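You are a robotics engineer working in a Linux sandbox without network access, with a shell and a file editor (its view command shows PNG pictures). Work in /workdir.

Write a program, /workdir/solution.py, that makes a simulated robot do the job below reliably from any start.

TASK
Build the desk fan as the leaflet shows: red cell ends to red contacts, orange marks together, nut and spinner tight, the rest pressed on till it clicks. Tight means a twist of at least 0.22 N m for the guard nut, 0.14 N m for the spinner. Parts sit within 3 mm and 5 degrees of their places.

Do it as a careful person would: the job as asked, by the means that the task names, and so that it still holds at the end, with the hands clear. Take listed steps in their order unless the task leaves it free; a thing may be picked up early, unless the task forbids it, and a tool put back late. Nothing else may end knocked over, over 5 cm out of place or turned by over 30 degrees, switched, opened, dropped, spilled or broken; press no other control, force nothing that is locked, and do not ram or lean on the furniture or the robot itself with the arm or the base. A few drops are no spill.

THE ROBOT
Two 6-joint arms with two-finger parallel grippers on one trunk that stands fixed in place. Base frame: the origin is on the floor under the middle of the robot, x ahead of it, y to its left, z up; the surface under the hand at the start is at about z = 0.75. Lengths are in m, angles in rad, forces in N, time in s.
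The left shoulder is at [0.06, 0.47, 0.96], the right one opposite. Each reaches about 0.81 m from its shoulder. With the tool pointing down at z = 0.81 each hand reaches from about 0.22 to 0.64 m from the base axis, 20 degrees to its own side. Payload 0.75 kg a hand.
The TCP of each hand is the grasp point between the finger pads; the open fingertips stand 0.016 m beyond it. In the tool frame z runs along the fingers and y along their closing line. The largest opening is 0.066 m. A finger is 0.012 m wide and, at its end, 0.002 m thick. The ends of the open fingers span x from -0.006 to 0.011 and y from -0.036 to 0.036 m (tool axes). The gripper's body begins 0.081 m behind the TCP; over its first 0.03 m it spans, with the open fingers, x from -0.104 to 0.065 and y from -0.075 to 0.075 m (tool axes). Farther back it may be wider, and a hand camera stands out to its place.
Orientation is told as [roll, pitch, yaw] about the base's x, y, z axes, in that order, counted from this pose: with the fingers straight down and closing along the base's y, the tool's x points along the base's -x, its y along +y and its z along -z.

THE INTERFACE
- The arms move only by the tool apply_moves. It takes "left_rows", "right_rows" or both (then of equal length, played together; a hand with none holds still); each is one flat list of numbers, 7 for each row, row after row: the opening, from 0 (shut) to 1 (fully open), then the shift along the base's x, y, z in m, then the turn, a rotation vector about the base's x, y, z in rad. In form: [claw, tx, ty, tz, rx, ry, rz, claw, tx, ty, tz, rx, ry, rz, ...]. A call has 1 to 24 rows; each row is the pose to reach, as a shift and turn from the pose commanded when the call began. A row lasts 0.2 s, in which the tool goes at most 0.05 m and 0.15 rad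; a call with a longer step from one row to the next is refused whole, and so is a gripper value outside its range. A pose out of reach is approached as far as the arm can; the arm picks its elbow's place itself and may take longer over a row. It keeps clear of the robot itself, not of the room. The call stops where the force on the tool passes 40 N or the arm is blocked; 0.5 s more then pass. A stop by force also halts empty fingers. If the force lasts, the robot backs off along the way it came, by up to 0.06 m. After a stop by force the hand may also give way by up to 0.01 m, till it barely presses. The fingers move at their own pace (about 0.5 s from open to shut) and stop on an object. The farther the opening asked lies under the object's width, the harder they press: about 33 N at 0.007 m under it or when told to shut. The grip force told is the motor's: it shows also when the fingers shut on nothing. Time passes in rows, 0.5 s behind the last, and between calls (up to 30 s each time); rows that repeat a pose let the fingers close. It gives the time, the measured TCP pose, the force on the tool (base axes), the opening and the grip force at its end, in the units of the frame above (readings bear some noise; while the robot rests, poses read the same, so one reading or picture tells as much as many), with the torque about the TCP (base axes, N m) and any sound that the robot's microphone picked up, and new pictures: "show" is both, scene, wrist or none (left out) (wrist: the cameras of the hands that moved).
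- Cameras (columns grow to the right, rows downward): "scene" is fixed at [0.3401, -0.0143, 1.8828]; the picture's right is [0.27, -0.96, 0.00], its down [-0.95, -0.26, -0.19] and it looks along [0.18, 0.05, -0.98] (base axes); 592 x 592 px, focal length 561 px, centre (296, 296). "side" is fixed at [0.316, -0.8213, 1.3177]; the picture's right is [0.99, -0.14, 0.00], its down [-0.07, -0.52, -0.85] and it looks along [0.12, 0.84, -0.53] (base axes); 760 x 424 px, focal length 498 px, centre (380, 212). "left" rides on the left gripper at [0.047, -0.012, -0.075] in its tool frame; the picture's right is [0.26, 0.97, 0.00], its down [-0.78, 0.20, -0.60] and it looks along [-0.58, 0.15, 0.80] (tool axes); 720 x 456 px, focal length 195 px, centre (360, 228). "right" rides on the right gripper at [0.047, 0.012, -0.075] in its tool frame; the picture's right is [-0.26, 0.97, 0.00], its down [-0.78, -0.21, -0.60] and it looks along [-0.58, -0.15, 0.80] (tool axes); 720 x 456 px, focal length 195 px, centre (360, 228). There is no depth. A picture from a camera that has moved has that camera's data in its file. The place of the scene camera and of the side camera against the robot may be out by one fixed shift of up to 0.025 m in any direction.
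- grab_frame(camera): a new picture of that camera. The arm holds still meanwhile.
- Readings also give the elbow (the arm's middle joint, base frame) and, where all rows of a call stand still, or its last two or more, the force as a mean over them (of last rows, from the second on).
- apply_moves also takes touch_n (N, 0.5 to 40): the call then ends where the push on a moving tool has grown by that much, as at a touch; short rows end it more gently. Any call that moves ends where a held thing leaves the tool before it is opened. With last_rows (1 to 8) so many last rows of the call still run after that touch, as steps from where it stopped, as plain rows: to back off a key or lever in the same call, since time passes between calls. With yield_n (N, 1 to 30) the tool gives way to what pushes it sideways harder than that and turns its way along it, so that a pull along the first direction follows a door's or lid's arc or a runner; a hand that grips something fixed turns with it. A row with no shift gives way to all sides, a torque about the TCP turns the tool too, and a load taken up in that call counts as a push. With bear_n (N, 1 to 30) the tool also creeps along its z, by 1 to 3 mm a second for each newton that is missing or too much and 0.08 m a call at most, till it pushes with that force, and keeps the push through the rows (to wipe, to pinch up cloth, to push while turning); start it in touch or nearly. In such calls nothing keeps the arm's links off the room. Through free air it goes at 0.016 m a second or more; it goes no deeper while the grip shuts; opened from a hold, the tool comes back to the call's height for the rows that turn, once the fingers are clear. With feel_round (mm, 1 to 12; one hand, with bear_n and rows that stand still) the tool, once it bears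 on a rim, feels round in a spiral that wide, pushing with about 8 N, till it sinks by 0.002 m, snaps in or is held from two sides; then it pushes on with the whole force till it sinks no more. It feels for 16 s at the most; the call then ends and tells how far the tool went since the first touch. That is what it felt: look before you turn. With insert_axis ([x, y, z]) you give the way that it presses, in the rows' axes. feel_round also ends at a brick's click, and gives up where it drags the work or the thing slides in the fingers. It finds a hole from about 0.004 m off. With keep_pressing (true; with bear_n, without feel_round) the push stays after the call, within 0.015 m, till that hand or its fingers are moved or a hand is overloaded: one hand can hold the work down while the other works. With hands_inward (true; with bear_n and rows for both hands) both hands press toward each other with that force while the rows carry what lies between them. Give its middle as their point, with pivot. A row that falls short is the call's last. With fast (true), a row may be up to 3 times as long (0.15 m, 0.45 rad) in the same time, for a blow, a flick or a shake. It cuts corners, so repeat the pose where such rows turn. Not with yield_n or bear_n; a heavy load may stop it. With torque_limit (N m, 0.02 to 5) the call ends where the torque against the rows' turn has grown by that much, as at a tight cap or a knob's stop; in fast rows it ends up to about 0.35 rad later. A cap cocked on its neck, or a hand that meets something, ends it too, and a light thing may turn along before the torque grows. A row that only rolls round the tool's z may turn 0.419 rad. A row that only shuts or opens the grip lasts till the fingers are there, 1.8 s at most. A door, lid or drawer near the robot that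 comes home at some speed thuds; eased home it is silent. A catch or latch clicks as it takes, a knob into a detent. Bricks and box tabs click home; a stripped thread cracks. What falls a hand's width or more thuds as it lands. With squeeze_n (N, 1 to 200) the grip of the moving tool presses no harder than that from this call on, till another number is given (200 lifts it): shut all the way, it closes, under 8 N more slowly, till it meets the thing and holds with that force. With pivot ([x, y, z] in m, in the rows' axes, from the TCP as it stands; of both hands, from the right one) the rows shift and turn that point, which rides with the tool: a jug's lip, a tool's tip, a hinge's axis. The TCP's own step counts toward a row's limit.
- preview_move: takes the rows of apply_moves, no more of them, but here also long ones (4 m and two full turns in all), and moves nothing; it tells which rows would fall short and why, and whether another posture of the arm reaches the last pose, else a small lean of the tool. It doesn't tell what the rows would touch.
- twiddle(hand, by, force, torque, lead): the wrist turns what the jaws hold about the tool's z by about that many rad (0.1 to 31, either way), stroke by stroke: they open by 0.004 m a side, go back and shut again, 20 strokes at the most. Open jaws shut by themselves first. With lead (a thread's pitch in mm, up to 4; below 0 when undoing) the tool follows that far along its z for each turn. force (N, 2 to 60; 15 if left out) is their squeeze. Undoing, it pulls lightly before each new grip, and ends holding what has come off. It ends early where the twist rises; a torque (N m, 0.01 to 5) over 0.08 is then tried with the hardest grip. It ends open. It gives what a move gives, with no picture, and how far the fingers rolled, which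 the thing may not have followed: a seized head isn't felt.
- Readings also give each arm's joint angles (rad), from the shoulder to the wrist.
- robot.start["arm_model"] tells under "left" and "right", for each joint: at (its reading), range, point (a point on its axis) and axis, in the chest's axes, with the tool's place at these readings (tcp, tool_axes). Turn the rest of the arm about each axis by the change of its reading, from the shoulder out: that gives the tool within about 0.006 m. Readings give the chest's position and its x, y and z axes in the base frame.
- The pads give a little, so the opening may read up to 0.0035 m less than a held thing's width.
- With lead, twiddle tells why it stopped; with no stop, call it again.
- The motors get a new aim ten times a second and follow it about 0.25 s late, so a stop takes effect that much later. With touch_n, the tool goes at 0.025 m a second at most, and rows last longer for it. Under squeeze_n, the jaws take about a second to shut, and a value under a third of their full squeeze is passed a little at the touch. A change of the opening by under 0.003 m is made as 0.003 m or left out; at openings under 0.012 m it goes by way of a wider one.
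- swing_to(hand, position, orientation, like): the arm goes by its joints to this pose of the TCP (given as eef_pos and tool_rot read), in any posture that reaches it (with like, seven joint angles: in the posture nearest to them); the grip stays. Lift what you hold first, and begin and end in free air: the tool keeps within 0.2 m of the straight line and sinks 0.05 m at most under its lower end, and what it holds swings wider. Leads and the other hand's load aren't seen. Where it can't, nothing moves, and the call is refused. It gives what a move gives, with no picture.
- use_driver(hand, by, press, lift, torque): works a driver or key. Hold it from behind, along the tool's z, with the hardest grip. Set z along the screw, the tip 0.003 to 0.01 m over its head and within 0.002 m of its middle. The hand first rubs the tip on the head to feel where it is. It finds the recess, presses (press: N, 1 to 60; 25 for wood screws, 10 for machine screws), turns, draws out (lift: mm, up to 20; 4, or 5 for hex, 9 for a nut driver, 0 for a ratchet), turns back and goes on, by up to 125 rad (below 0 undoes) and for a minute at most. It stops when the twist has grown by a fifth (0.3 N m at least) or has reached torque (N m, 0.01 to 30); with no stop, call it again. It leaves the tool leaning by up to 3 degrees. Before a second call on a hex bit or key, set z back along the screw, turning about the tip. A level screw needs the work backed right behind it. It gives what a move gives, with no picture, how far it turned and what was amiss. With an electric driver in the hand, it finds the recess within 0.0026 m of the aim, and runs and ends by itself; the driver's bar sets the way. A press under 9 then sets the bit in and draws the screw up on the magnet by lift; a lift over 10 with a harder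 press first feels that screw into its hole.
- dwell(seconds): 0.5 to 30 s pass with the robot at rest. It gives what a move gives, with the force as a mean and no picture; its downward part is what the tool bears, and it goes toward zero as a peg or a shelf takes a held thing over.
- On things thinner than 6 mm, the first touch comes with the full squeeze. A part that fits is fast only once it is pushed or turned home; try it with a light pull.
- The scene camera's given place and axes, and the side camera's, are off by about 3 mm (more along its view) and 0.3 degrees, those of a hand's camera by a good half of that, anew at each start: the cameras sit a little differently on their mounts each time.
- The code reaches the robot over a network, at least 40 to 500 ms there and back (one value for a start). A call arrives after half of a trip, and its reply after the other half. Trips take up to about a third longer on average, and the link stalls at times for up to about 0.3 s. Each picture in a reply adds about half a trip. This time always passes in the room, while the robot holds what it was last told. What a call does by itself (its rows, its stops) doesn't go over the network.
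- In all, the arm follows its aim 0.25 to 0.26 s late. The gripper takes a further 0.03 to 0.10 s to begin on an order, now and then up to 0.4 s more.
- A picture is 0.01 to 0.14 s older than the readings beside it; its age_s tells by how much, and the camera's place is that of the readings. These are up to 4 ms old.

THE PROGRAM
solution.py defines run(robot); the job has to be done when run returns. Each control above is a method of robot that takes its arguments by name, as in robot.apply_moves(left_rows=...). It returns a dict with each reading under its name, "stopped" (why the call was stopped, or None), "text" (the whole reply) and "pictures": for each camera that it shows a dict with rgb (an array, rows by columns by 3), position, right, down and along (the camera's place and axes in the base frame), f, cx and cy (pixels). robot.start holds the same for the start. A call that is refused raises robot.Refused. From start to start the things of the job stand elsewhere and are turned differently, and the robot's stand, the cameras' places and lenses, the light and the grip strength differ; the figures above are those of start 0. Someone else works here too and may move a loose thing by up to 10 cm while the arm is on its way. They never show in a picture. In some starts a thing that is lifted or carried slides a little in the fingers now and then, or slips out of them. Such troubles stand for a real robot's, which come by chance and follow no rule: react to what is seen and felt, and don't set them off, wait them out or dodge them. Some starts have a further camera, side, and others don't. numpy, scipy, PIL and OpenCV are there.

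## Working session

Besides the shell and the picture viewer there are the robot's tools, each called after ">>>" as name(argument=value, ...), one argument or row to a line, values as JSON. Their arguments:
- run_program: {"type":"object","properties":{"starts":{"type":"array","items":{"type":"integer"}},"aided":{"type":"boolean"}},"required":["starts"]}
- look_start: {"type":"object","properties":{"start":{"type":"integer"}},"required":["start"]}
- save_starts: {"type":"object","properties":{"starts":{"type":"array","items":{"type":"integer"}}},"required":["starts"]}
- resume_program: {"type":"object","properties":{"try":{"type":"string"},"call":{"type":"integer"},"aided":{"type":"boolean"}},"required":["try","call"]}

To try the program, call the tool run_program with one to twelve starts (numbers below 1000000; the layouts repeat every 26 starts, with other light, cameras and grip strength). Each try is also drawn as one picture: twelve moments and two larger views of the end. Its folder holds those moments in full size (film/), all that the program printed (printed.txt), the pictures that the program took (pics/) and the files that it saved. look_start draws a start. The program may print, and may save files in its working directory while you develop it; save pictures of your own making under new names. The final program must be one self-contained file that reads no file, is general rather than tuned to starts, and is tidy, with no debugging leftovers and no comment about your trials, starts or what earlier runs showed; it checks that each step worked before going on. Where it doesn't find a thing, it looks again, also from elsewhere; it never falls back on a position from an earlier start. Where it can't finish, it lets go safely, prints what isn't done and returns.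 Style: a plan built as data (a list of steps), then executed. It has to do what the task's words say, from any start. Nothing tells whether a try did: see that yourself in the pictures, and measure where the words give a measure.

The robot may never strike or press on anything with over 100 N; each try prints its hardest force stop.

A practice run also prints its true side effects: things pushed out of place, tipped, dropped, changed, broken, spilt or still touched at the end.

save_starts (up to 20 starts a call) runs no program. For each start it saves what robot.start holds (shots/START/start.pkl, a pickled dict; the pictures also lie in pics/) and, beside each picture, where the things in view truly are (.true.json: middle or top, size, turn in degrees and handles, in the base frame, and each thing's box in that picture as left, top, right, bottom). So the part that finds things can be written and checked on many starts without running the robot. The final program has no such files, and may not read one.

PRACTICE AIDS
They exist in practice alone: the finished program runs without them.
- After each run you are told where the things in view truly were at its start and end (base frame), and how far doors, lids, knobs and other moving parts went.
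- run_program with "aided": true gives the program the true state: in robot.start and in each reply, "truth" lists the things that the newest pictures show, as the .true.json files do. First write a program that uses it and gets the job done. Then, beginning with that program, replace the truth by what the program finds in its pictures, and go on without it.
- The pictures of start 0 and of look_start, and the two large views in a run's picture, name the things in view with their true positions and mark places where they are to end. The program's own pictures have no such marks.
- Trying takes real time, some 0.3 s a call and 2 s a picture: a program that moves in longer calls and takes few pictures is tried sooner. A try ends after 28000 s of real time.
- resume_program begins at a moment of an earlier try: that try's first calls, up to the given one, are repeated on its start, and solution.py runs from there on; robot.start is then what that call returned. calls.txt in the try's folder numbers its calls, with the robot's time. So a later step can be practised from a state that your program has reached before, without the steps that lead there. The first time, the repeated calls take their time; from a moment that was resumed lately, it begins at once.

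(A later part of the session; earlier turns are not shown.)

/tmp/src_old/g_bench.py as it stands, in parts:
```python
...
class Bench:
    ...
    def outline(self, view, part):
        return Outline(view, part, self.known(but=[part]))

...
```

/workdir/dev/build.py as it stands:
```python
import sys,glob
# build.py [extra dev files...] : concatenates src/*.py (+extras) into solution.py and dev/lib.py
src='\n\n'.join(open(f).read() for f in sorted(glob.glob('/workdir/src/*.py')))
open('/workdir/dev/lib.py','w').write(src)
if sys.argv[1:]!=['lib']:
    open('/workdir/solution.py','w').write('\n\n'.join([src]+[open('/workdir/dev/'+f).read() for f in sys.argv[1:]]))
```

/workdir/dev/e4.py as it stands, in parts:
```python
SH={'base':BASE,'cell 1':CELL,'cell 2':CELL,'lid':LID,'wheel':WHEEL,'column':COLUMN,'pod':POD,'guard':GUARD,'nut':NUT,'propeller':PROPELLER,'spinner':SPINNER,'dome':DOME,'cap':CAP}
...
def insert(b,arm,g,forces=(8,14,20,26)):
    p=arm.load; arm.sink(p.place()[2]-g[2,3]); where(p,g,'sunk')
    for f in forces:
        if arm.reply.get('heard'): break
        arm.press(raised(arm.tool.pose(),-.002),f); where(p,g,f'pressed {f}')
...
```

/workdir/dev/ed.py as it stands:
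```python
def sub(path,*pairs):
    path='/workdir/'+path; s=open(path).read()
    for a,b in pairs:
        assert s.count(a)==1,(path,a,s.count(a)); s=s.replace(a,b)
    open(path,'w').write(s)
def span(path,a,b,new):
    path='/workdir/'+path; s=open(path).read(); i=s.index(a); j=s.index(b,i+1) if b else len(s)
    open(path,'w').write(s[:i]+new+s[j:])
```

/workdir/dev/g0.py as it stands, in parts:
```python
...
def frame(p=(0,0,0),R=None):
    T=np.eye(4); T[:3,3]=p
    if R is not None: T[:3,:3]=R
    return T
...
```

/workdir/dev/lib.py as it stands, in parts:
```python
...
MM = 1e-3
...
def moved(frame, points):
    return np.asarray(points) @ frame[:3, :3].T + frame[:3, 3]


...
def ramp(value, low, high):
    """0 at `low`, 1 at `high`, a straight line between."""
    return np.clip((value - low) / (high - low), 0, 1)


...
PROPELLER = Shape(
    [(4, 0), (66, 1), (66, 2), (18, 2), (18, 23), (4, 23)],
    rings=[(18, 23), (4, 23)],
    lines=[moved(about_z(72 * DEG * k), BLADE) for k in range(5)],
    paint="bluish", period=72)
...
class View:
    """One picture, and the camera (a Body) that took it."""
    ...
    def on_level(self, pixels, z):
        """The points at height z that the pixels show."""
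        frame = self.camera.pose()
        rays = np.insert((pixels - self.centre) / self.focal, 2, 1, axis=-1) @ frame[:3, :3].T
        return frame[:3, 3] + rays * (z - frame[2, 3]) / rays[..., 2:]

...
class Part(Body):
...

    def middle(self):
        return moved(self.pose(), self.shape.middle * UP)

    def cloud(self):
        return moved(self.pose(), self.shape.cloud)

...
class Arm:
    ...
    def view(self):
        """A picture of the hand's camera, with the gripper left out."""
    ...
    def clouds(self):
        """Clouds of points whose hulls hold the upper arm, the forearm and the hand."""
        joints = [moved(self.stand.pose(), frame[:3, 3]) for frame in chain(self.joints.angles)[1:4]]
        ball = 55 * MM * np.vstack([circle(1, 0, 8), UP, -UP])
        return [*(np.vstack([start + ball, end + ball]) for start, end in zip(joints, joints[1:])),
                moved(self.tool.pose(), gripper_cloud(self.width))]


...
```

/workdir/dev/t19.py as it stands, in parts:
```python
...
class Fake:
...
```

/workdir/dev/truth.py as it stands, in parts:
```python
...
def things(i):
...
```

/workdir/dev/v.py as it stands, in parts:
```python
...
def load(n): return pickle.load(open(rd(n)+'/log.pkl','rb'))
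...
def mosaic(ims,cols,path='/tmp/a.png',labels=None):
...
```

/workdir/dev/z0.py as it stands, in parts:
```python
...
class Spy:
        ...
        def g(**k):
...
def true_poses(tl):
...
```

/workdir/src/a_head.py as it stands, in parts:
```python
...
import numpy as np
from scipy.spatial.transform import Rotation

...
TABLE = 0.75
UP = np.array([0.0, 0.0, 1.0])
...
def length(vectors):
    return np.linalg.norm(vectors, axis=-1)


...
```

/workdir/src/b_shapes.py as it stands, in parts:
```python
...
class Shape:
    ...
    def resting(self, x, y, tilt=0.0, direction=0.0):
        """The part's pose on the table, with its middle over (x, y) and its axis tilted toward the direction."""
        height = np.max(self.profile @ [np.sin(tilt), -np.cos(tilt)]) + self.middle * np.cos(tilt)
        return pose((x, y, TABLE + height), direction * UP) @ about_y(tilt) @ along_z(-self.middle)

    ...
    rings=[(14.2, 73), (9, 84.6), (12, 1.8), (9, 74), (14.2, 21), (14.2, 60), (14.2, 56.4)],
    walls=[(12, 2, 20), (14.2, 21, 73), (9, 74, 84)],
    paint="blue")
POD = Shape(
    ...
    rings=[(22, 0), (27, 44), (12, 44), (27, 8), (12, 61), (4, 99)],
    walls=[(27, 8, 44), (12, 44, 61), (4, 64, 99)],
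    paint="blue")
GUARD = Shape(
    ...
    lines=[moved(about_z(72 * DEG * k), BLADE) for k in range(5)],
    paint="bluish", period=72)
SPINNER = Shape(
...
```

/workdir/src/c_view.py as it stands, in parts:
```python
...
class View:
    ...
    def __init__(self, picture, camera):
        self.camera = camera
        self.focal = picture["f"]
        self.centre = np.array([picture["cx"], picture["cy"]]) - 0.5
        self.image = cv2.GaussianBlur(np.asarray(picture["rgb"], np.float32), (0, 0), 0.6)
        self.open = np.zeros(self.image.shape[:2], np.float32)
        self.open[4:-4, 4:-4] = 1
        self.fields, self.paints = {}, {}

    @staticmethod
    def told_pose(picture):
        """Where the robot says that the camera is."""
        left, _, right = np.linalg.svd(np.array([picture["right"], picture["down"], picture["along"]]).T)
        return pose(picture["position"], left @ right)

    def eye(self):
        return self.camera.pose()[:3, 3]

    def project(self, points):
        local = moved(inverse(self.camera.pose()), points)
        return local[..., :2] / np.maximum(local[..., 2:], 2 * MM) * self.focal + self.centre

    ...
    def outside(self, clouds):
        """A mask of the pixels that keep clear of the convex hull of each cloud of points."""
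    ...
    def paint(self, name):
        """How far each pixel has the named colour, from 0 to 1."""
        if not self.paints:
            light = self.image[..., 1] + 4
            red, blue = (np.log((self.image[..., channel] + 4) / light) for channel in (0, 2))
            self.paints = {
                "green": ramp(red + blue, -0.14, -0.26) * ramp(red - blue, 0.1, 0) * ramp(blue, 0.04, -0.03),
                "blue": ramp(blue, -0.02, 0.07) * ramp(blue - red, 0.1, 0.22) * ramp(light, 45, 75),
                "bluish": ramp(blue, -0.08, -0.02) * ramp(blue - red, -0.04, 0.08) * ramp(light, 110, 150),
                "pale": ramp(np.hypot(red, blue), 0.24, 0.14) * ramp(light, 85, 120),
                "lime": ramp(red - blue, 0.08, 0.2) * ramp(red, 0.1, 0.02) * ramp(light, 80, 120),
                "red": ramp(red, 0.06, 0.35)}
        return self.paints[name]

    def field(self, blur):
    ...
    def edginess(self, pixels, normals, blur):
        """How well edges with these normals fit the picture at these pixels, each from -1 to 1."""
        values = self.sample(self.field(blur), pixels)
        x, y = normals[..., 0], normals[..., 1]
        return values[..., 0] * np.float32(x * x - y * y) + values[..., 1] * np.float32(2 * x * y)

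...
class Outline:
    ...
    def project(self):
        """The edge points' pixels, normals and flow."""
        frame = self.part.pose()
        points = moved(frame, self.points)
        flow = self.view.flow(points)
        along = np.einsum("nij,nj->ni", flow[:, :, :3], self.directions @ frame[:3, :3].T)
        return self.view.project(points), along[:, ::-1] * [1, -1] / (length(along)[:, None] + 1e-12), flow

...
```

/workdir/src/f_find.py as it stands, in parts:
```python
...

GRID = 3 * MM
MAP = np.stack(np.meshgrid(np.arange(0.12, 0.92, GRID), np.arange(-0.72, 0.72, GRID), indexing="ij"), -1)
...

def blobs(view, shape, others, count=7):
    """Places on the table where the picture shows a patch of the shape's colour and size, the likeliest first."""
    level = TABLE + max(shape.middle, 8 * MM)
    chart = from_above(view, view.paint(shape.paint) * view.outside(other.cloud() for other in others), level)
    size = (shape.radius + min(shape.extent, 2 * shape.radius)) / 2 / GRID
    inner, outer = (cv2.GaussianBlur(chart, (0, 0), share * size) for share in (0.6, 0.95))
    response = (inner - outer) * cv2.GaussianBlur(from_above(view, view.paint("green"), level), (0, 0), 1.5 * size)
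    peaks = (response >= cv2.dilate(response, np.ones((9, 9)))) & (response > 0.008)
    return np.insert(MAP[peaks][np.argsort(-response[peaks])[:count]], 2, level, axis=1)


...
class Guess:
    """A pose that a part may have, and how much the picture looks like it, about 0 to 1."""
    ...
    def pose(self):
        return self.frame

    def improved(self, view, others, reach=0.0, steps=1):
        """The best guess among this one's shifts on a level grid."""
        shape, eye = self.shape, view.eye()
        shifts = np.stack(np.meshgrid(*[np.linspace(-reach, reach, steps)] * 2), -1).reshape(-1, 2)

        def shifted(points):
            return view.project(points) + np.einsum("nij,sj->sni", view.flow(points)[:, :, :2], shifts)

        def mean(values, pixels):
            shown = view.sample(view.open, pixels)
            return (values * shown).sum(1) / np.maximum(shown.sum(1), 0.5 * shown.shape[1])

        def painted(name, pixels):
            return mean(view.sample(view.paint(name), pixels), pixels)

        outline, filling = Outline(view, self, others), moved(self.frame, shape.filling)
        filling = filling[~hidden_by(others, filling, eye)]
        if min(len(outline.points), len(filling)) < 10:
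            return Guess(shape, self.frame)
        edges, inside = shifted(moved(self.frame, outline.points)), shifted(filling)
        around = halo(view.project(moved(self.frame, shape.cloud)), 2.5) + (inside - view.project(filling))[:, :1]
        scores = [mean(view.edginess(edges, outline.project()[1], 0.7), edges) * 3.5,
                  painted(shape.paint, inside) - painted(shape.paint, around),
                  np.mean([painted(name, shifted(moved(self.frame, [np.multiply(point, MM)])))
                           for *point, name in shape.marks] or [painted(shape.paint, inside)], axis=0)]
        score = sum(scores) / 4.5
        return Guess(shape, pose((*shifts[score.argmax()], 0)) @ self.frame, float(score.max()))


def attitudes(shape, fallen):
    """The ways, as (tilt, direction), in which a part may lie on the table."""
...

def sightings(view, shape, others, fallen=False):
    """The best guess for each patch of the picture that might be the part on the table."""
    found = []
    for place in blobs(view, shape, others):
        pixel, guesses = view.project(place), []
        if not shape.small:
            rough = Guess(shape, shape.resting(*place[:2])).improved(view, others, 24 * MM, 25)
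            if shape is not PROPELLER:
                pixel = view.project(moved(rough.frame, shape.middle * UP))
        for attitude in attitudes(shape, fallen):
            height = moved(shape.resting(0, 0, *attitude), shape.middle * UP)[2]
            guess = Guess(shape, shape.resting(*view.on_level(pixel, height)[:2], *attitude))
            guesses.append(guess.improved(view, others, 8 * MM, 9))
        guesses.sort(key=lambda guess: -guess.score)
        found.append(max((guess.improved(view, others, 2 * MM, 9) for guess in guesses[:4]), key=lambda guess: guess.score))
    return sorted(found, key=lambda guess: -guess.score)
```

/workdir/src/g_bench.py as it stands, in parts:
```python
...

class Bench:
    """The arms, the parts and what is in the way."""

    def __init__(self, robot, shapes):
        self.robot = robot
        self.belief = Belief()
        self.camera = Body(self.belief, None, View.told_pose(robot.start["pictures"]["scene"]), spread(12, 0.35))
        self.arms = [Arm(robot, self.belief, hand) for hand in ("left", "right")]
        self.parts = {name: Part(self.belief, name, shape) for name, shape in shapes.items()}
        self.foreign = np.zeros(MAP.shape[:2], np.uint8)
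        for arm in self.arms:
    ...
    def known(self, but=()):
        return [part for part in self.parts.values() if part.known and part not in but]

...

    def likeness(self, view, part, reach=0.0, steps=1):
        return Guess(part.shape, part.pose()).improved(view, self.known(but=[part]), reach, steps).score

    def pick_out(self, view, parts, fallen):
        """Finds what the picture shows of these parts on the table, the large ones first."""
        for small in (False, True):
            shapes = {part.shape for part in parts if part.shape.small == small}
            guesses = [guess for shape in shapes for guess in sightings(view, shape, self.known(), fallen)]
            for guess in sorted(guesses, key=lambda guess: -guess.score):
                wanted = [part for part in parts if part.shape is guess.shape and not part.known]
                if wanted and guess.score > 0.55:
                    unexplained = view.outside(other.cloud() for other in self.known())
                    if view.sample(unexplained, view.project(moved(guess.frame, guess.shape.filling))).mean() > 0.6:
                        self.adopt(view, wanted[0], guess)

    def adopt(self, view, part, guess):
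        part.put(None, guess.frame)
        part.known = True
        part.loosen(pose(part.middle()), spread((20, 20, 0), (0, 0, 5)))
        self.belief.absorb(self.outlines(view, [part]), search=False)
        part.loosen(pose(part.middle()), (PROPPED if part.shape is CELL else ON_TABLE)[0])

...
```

View /tmp/a.png

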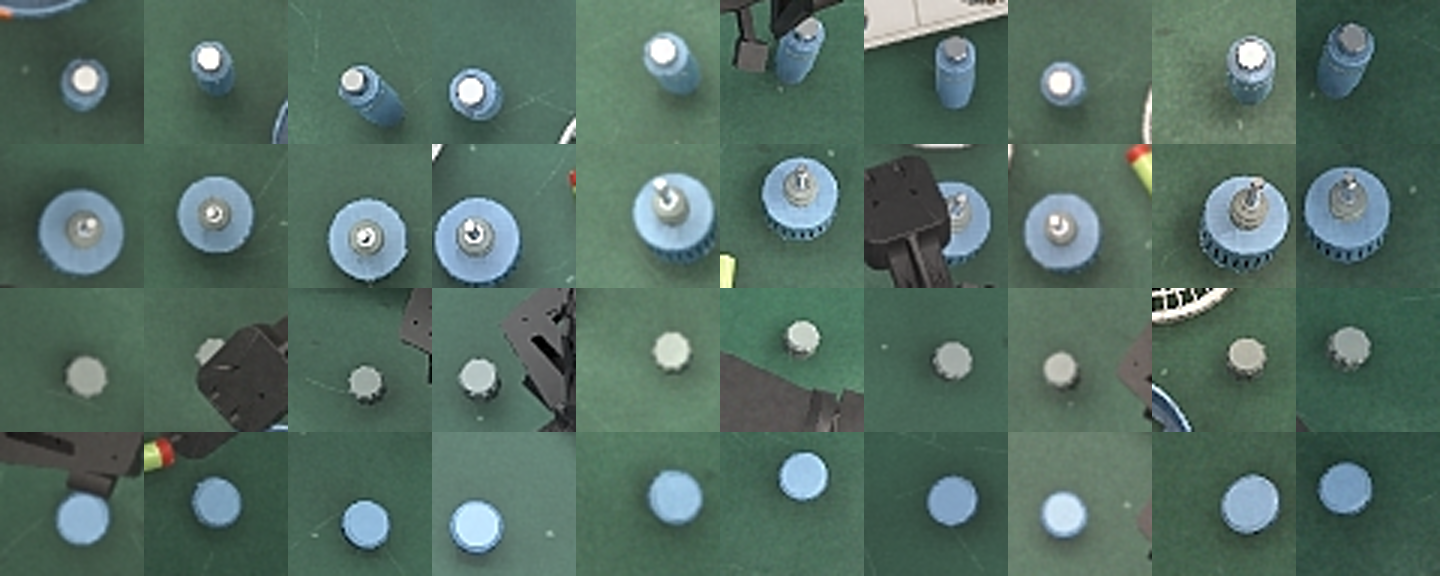

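```bash
cd /workdir && python - <<'E'
import sys; sys.path.insert(0,'dev')
from ed import *
sub('src/b_shapes.py',('''(9, 74, 84)],
    paint="blue")''','''(9, 74, 84)],
    paint="blue", marks=[(0, 0, 83, "pale")])'''),('''(4, 64, 99)],
    paint="blue")''','''(4, 64, 99)],
    paint="blue", marks=[(x, y, 58, "pale") for x in (-5, 5) for y in (-5, 5)])'''))
sub('src/c_view.py',('''                "red": ramp(red, 0.06, 0.35)}
''','''                "red": ramp(red, 0.06, 0.35)}
            self.paints["any"] = np.minimum(sum(self.paints[colour] for colour in ("blue", "pale", "lime", "red")), 1)
'''),('''        self.fields, self.paints''','''        self.unexplained = np.ones_like(self.open)
        self.fields, self.paints'''),('''    @staticmethod
    def sample''','''    def explain(self, parts):
        self.unexplained = self.outside(part.cloud() for part in parts)

    @staticmethod
    def sample'''))
span('src/f_find.py','        scores = [mean(','        return Guess(shape, pose((*shifts','''        fit = mean(view.edginess(edges, outline.project()[1], 0.7), edges)
        colour = painted(shape.paint, inside)
        spill = mean(view.sample(view.paint("any"), around) * view.sample(view.unexplained, around), around)
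        marks = [painted(name, shifted(moved(self.frame, [np.multiply(point, MM)]))) for *point, name in shape.marks]
        score = 0.65 * fit + 0.15 * (colour + painted("any", inside)) + 0.2 * np.mean(marks or [colour], 0) - 0.4 * spill
''')
sub('src/f_find.py',('def blobs(view, shape, others,','def blobs(view, shape,'),('view.outside(other.cloud() for other in others), level','view.unexplained, level'),('blobs(view, shape, others)','blobs(view, shape)'))
span('src/g_bench.py','                if wanted and guess.score','    def adopt','''                if wanted and guess.score > LIKE_ENOUGH:
                    if view.sample(view.unexplained, view.project(moved(guess.frame, guess.shape.filling))).mean() > 0.6:
                        self.adopt(view, wanted[0], guess)
                        view.explain(self.known())

''')
sub('src/g_bench.py',('''        for small in (False, True):''','''        view.explain(self.known())
        for small in (False, True):'''),('''steps=1):
        return Guess''','''steps=1):
        view.explain(self.known(but=[part]))
        return Guess'''),('\n\nclass Bench','\nLIKE_ENOUGH = 0.6\n\n\nclass Bench'))
E
python dev/build.py lib; python dev/t18.py | grep -E 'like' | cut -c1-110; python dev/t19.py 0 & python dev/t19.py 1; wait
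```

```text
  like [94, 88, 82, 103, 103, 88, 87, 98, 85, 92, 96, 99, 103]
  like [94, 90, 90, 102, 101, 77, 83, 97, 81, 87, 85, 97, 104]
  like [96, 85, 84, 103, 100, 96, 88, 96, 87, 92, 93, 98, 104]
  like [96, 93, 91, 103, 100, 82, 85, 97, 82, 92, 93, 99, 104]
  like [98, 94, 91, 104, 104, 77, 82, 95, 75, 88, 89, 99, 104]
  like [97, 93, 71, 105, 104, 87, 88, 101, 85, 94, 92, 101, 104]
0 9  WRONG cap 0.63 [ 0.48 -0.1   0.75]
4 8  YAW lid 47 vis 0.45
30 8  WRONG cap 0.71 [ 0.56 -0.32  0.75]
32 8  YAW lid 28 vis 0.79
34 10  WRONG spinner 0.94 [ 0.62 -0.02  0.75] MISSED column 1.00
5 12  WRONG spinner 0.55 [ 0.39 -0.21  0.75]
9 9  WRONG spinner 0.56 [0.6  0.36 0.75]
11 9  YAW lid 8 vis 0.78
19 9  YAW lid 28 vis 0.56
35 11  WRONG nut 0.62 [ 0.59 -0.39  0.75]
37 10  WRONG nut 0.69 [ 0.59 -0.37  0.75] MISSED propeller 1.00
39 9  MISSED propeller 0.87
```

```bash
cd /workdir && python - <<'E'
import sys; sys.path.insert(0,'dev')
from ed import *
span('src/g_bench.py','        view.explain(self.known())\n        for small','    def adopt','''        for small in (False, True):
            view.explain(self.known())
            wanted = [part for part in parts if part.shape.small == small]
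            for part, guess in share_out(view, {part: sightings(view, part.shape, self.known(), fallen) for part in wanted}):
                self.adopt(view, part, guess)

''')
sub('src/g_bench.py',('\nLIKE_ENOUGH = 0.6\n',''))
sub('src/f_find.py',('GRID = 3','LIKE_ENOUGH = 0.6\nGRID = 3'))
open('src/f_find.py','a').write('''

def share_out(view, candidates):
    """Gives each part one of its guesses, so that no two take the same patch and the scores add up best."""
    patches, best = [], {}
    for row, guesses in enumerate(candidates.values()):
        for guess in (guess for guess in guesses if guess.score > LIKE_ENOUGH):
            place = view.on_level(view.project(moved(guess.frame, guess.shape.middle * UP)), TABLE)
            patches.append(place)
            column = np.argmax(length(np.array(patches) - place) < max(guess.shape.radius, 22 * MM))
            best.setdefault((row, column), guess)
    scores = np.zeros((len(candidates), len(patches)))
    for pair, guess in best.items():
        scores[pair] = guess.score - 0.4
    pairs = zip(*linear_sum_assignment(scores, maximize=True))
    return [(list(candidates)[pair[0]], best[pair]) for pair in pairs if pair in best]
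''')
sub('src/a_head.py',('from scipy.spatial','from scipy.optimize import linear_sum_assignment\nfrom scipy.spatial'))
E
python dev/build.py lib; cat > /tmp/f.py <<'E'
exec(open('dev/t19.py').read().split('for i in range')[0])
from v import *
ims=[]
for i in(37,39,35):
    R=Fake(); R.start=pickle.load(open(f'shots/{i}/start.pkl','rb')); b=Bench(R,SH); T=dict(true_poses(things(i)))
    v=View(R.start['pictures']['scene'],b.camera); v.open*=v.outside(c for a in b.arms for c in a.clouds())
    print(T['propeller'][:2,3],blobs(v,PROPELLER)[:3,:2],[(g.frame[:2,3].round(3),round(g.score,2)) for g in sightings(v,PROPELLER,[])[:2]])
    ims.append(v.image*(.5+.5*v.open[...,None]))
mosaic(ims,3)
E
python /tmp/f.py
```

```text
[ 0.598 -0.442] [[ 0.6   -0.402]
 [ 0.546  0.027]
 [ 0.516  0.342]] [(array([ 0.599, -0.412]), 0.55), (array([0.541, 0.017]), 0.4)]
[ 0.712 -0.326] [[ 0.726 -0.33 ]
 [ 0.753  0.717]
 [ 0.348 -0.018]] [(array([ 0.722, -0.32 ]), 0.46), (array([0.34 , 0.238]), 0.32)]
[ 0.572 -0.428] [[ 5.10000000e-01  6.66133815e-16]
 [ 5.94000000e-01 -4.47000000e-01]
 [ 2.85000000e-01 -1.35000000e-01]] [(array([ 0.584, -0.444]), 0.35), (array([0.546, 0.521]), 0.32)]
```

View /tmp/a.png

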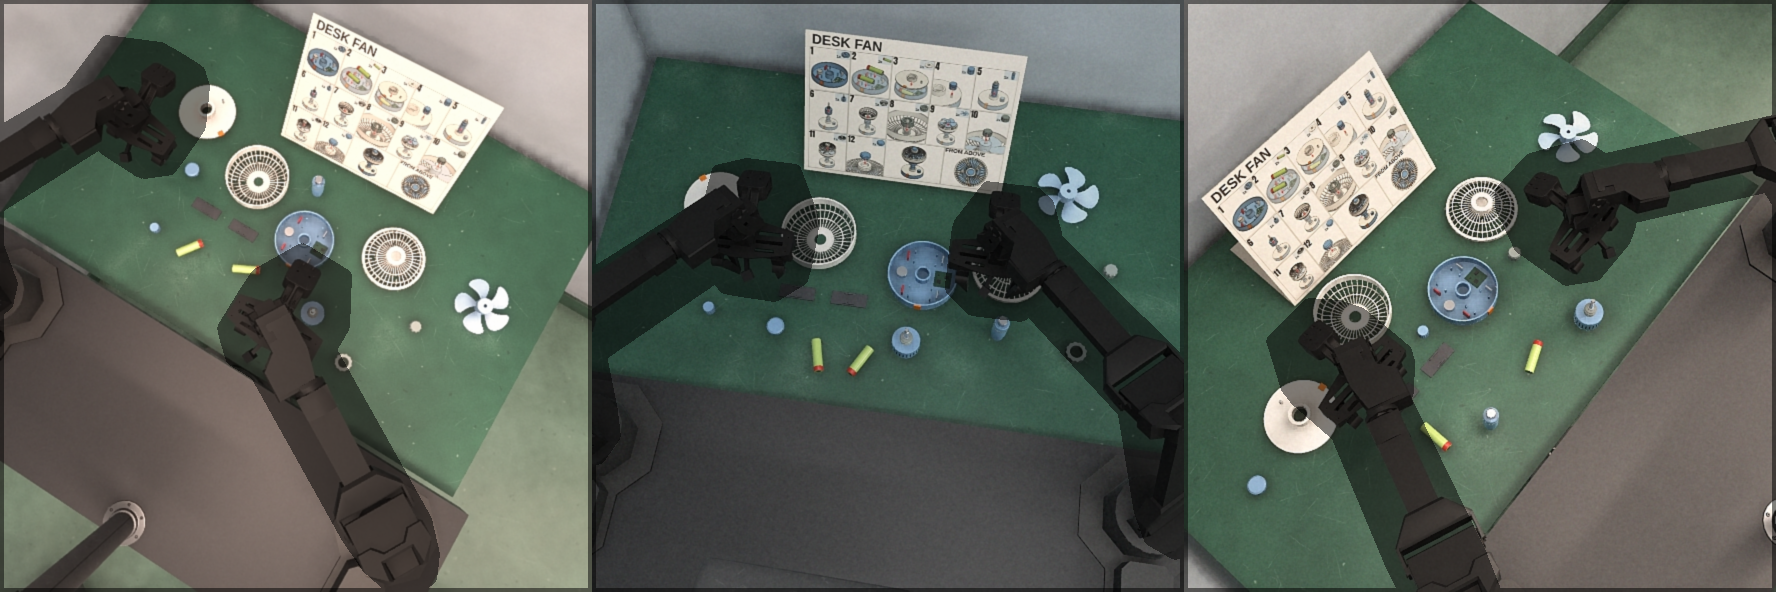

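```bash
cd /workdir && python - <<'E'
import sys; sys.path.insert(0,'dev')
from ed import *
sub('src/b_shapes.py',('"bluish"','"any"'))
span('src/c_view.py','                "bluish"','                "pale"','')
span('src/f_find.py','def sightings','def share_out','''def best_of(guesses, count=1):
    return sorted(guesses, key=lambda guess: -guess.score)[:count]


def sightings(view, shape, others, fallen):
    """The best guess for each patch of the picture that might be the part on the table."""
    def tried(point, ways, reach):
        for way in ways:
            x, y, _ = view.on_level(view.project(point), Guess(shape, shape.resting(0, 0, *way)).middle()[2])
            yield Guess(shape, shape.resting(x, y, *way)).improved(view, others, reach * MM, reach + 1)

    found, ways = [], attitudes(shape, fallen)
    for place in blobs(view, shape):
        if not shape.small:
            rough, = best_of(tried(place, ways[::max(1, len(ways) // 6)], 22))
            if rough.score < 0.35:
                continue
            place = rough.middle()
        found += best_of(guess.improved(view, others, 2 * MM, 9) for guess in best_of(tried(place, ways, 8), 4))
    return best_of(found, len(found))


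''')
sub('src/f_find.py',('''    def improved''','''    def middle(self):
        return moved(self.frame, self.shape.middle * UP)

    def improved'''),('moved(guess.frame, guess.shape.middle * UP)','guess.middle()'))
E
python dev/build.py lib; python dev/t18.py | grep -E 'like|survey' | cut -c1-110; python dev/t19.py 0 & python dev/t19.py 1; wait
```

```text
runs/037_start1/survey.pkl [] 4
  like [94, 87, 83, 103, 103, 88, 87, 98, 85, 96, 96, 99, 103]
runs/037_start13/survey.pkl [] 4
  like [94, 90, 90, 102, 101, 77, 83, 97, 81, 90, 85, 97, 104]
runs/037_start21/survey.pkl [] 4
  like [96, 85, 84, 103, 100, 96, 88, 96, 87, 95, 93, 98, 104]
runs/037_start22/survey.pkl [] 4
  like [95, 93, 91, 103, 100, 82, 85, 97, 82, 95, 93, 99, 104]
runs/037_start29/survey.pkl [] 4
  like [98, 94, 91, 104, 104, 77, 82, 95, 75, 91, 89, 99, 104]
runs/037_start43/survey.pkl [] 4
  like [97, 93, 71, 105, 104, 87, 87, 101, 85, 97, 92, 101, 104]
0 9  WRONG cap 0.63 [ 0.48 -0.09  0.75]
4 8  YAW lid 41 vis 0.45
10 11  MISSED spinner 0.81
30 9  WRONG spinner 0.00 [ 0.67 -0.    0.75] WRONG cap 0.71 [ 0.56 -0.32  0.75]
32 8  YAW lid 28 vis 0.79 WRONG spinner 0.63 [ 0.35 -0.04  0.75]
5 12  WRONG spinner 0.52 [ 0.39 -0.21  0.75]
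9 9  WRONG spinner 0.55 [0.6  0.36 0.75]
11 9  YAW cell 2 180 vis 0.61 YAW lid 8 vis 0.78
19 9  YAW lid 28 vis 0.56
```

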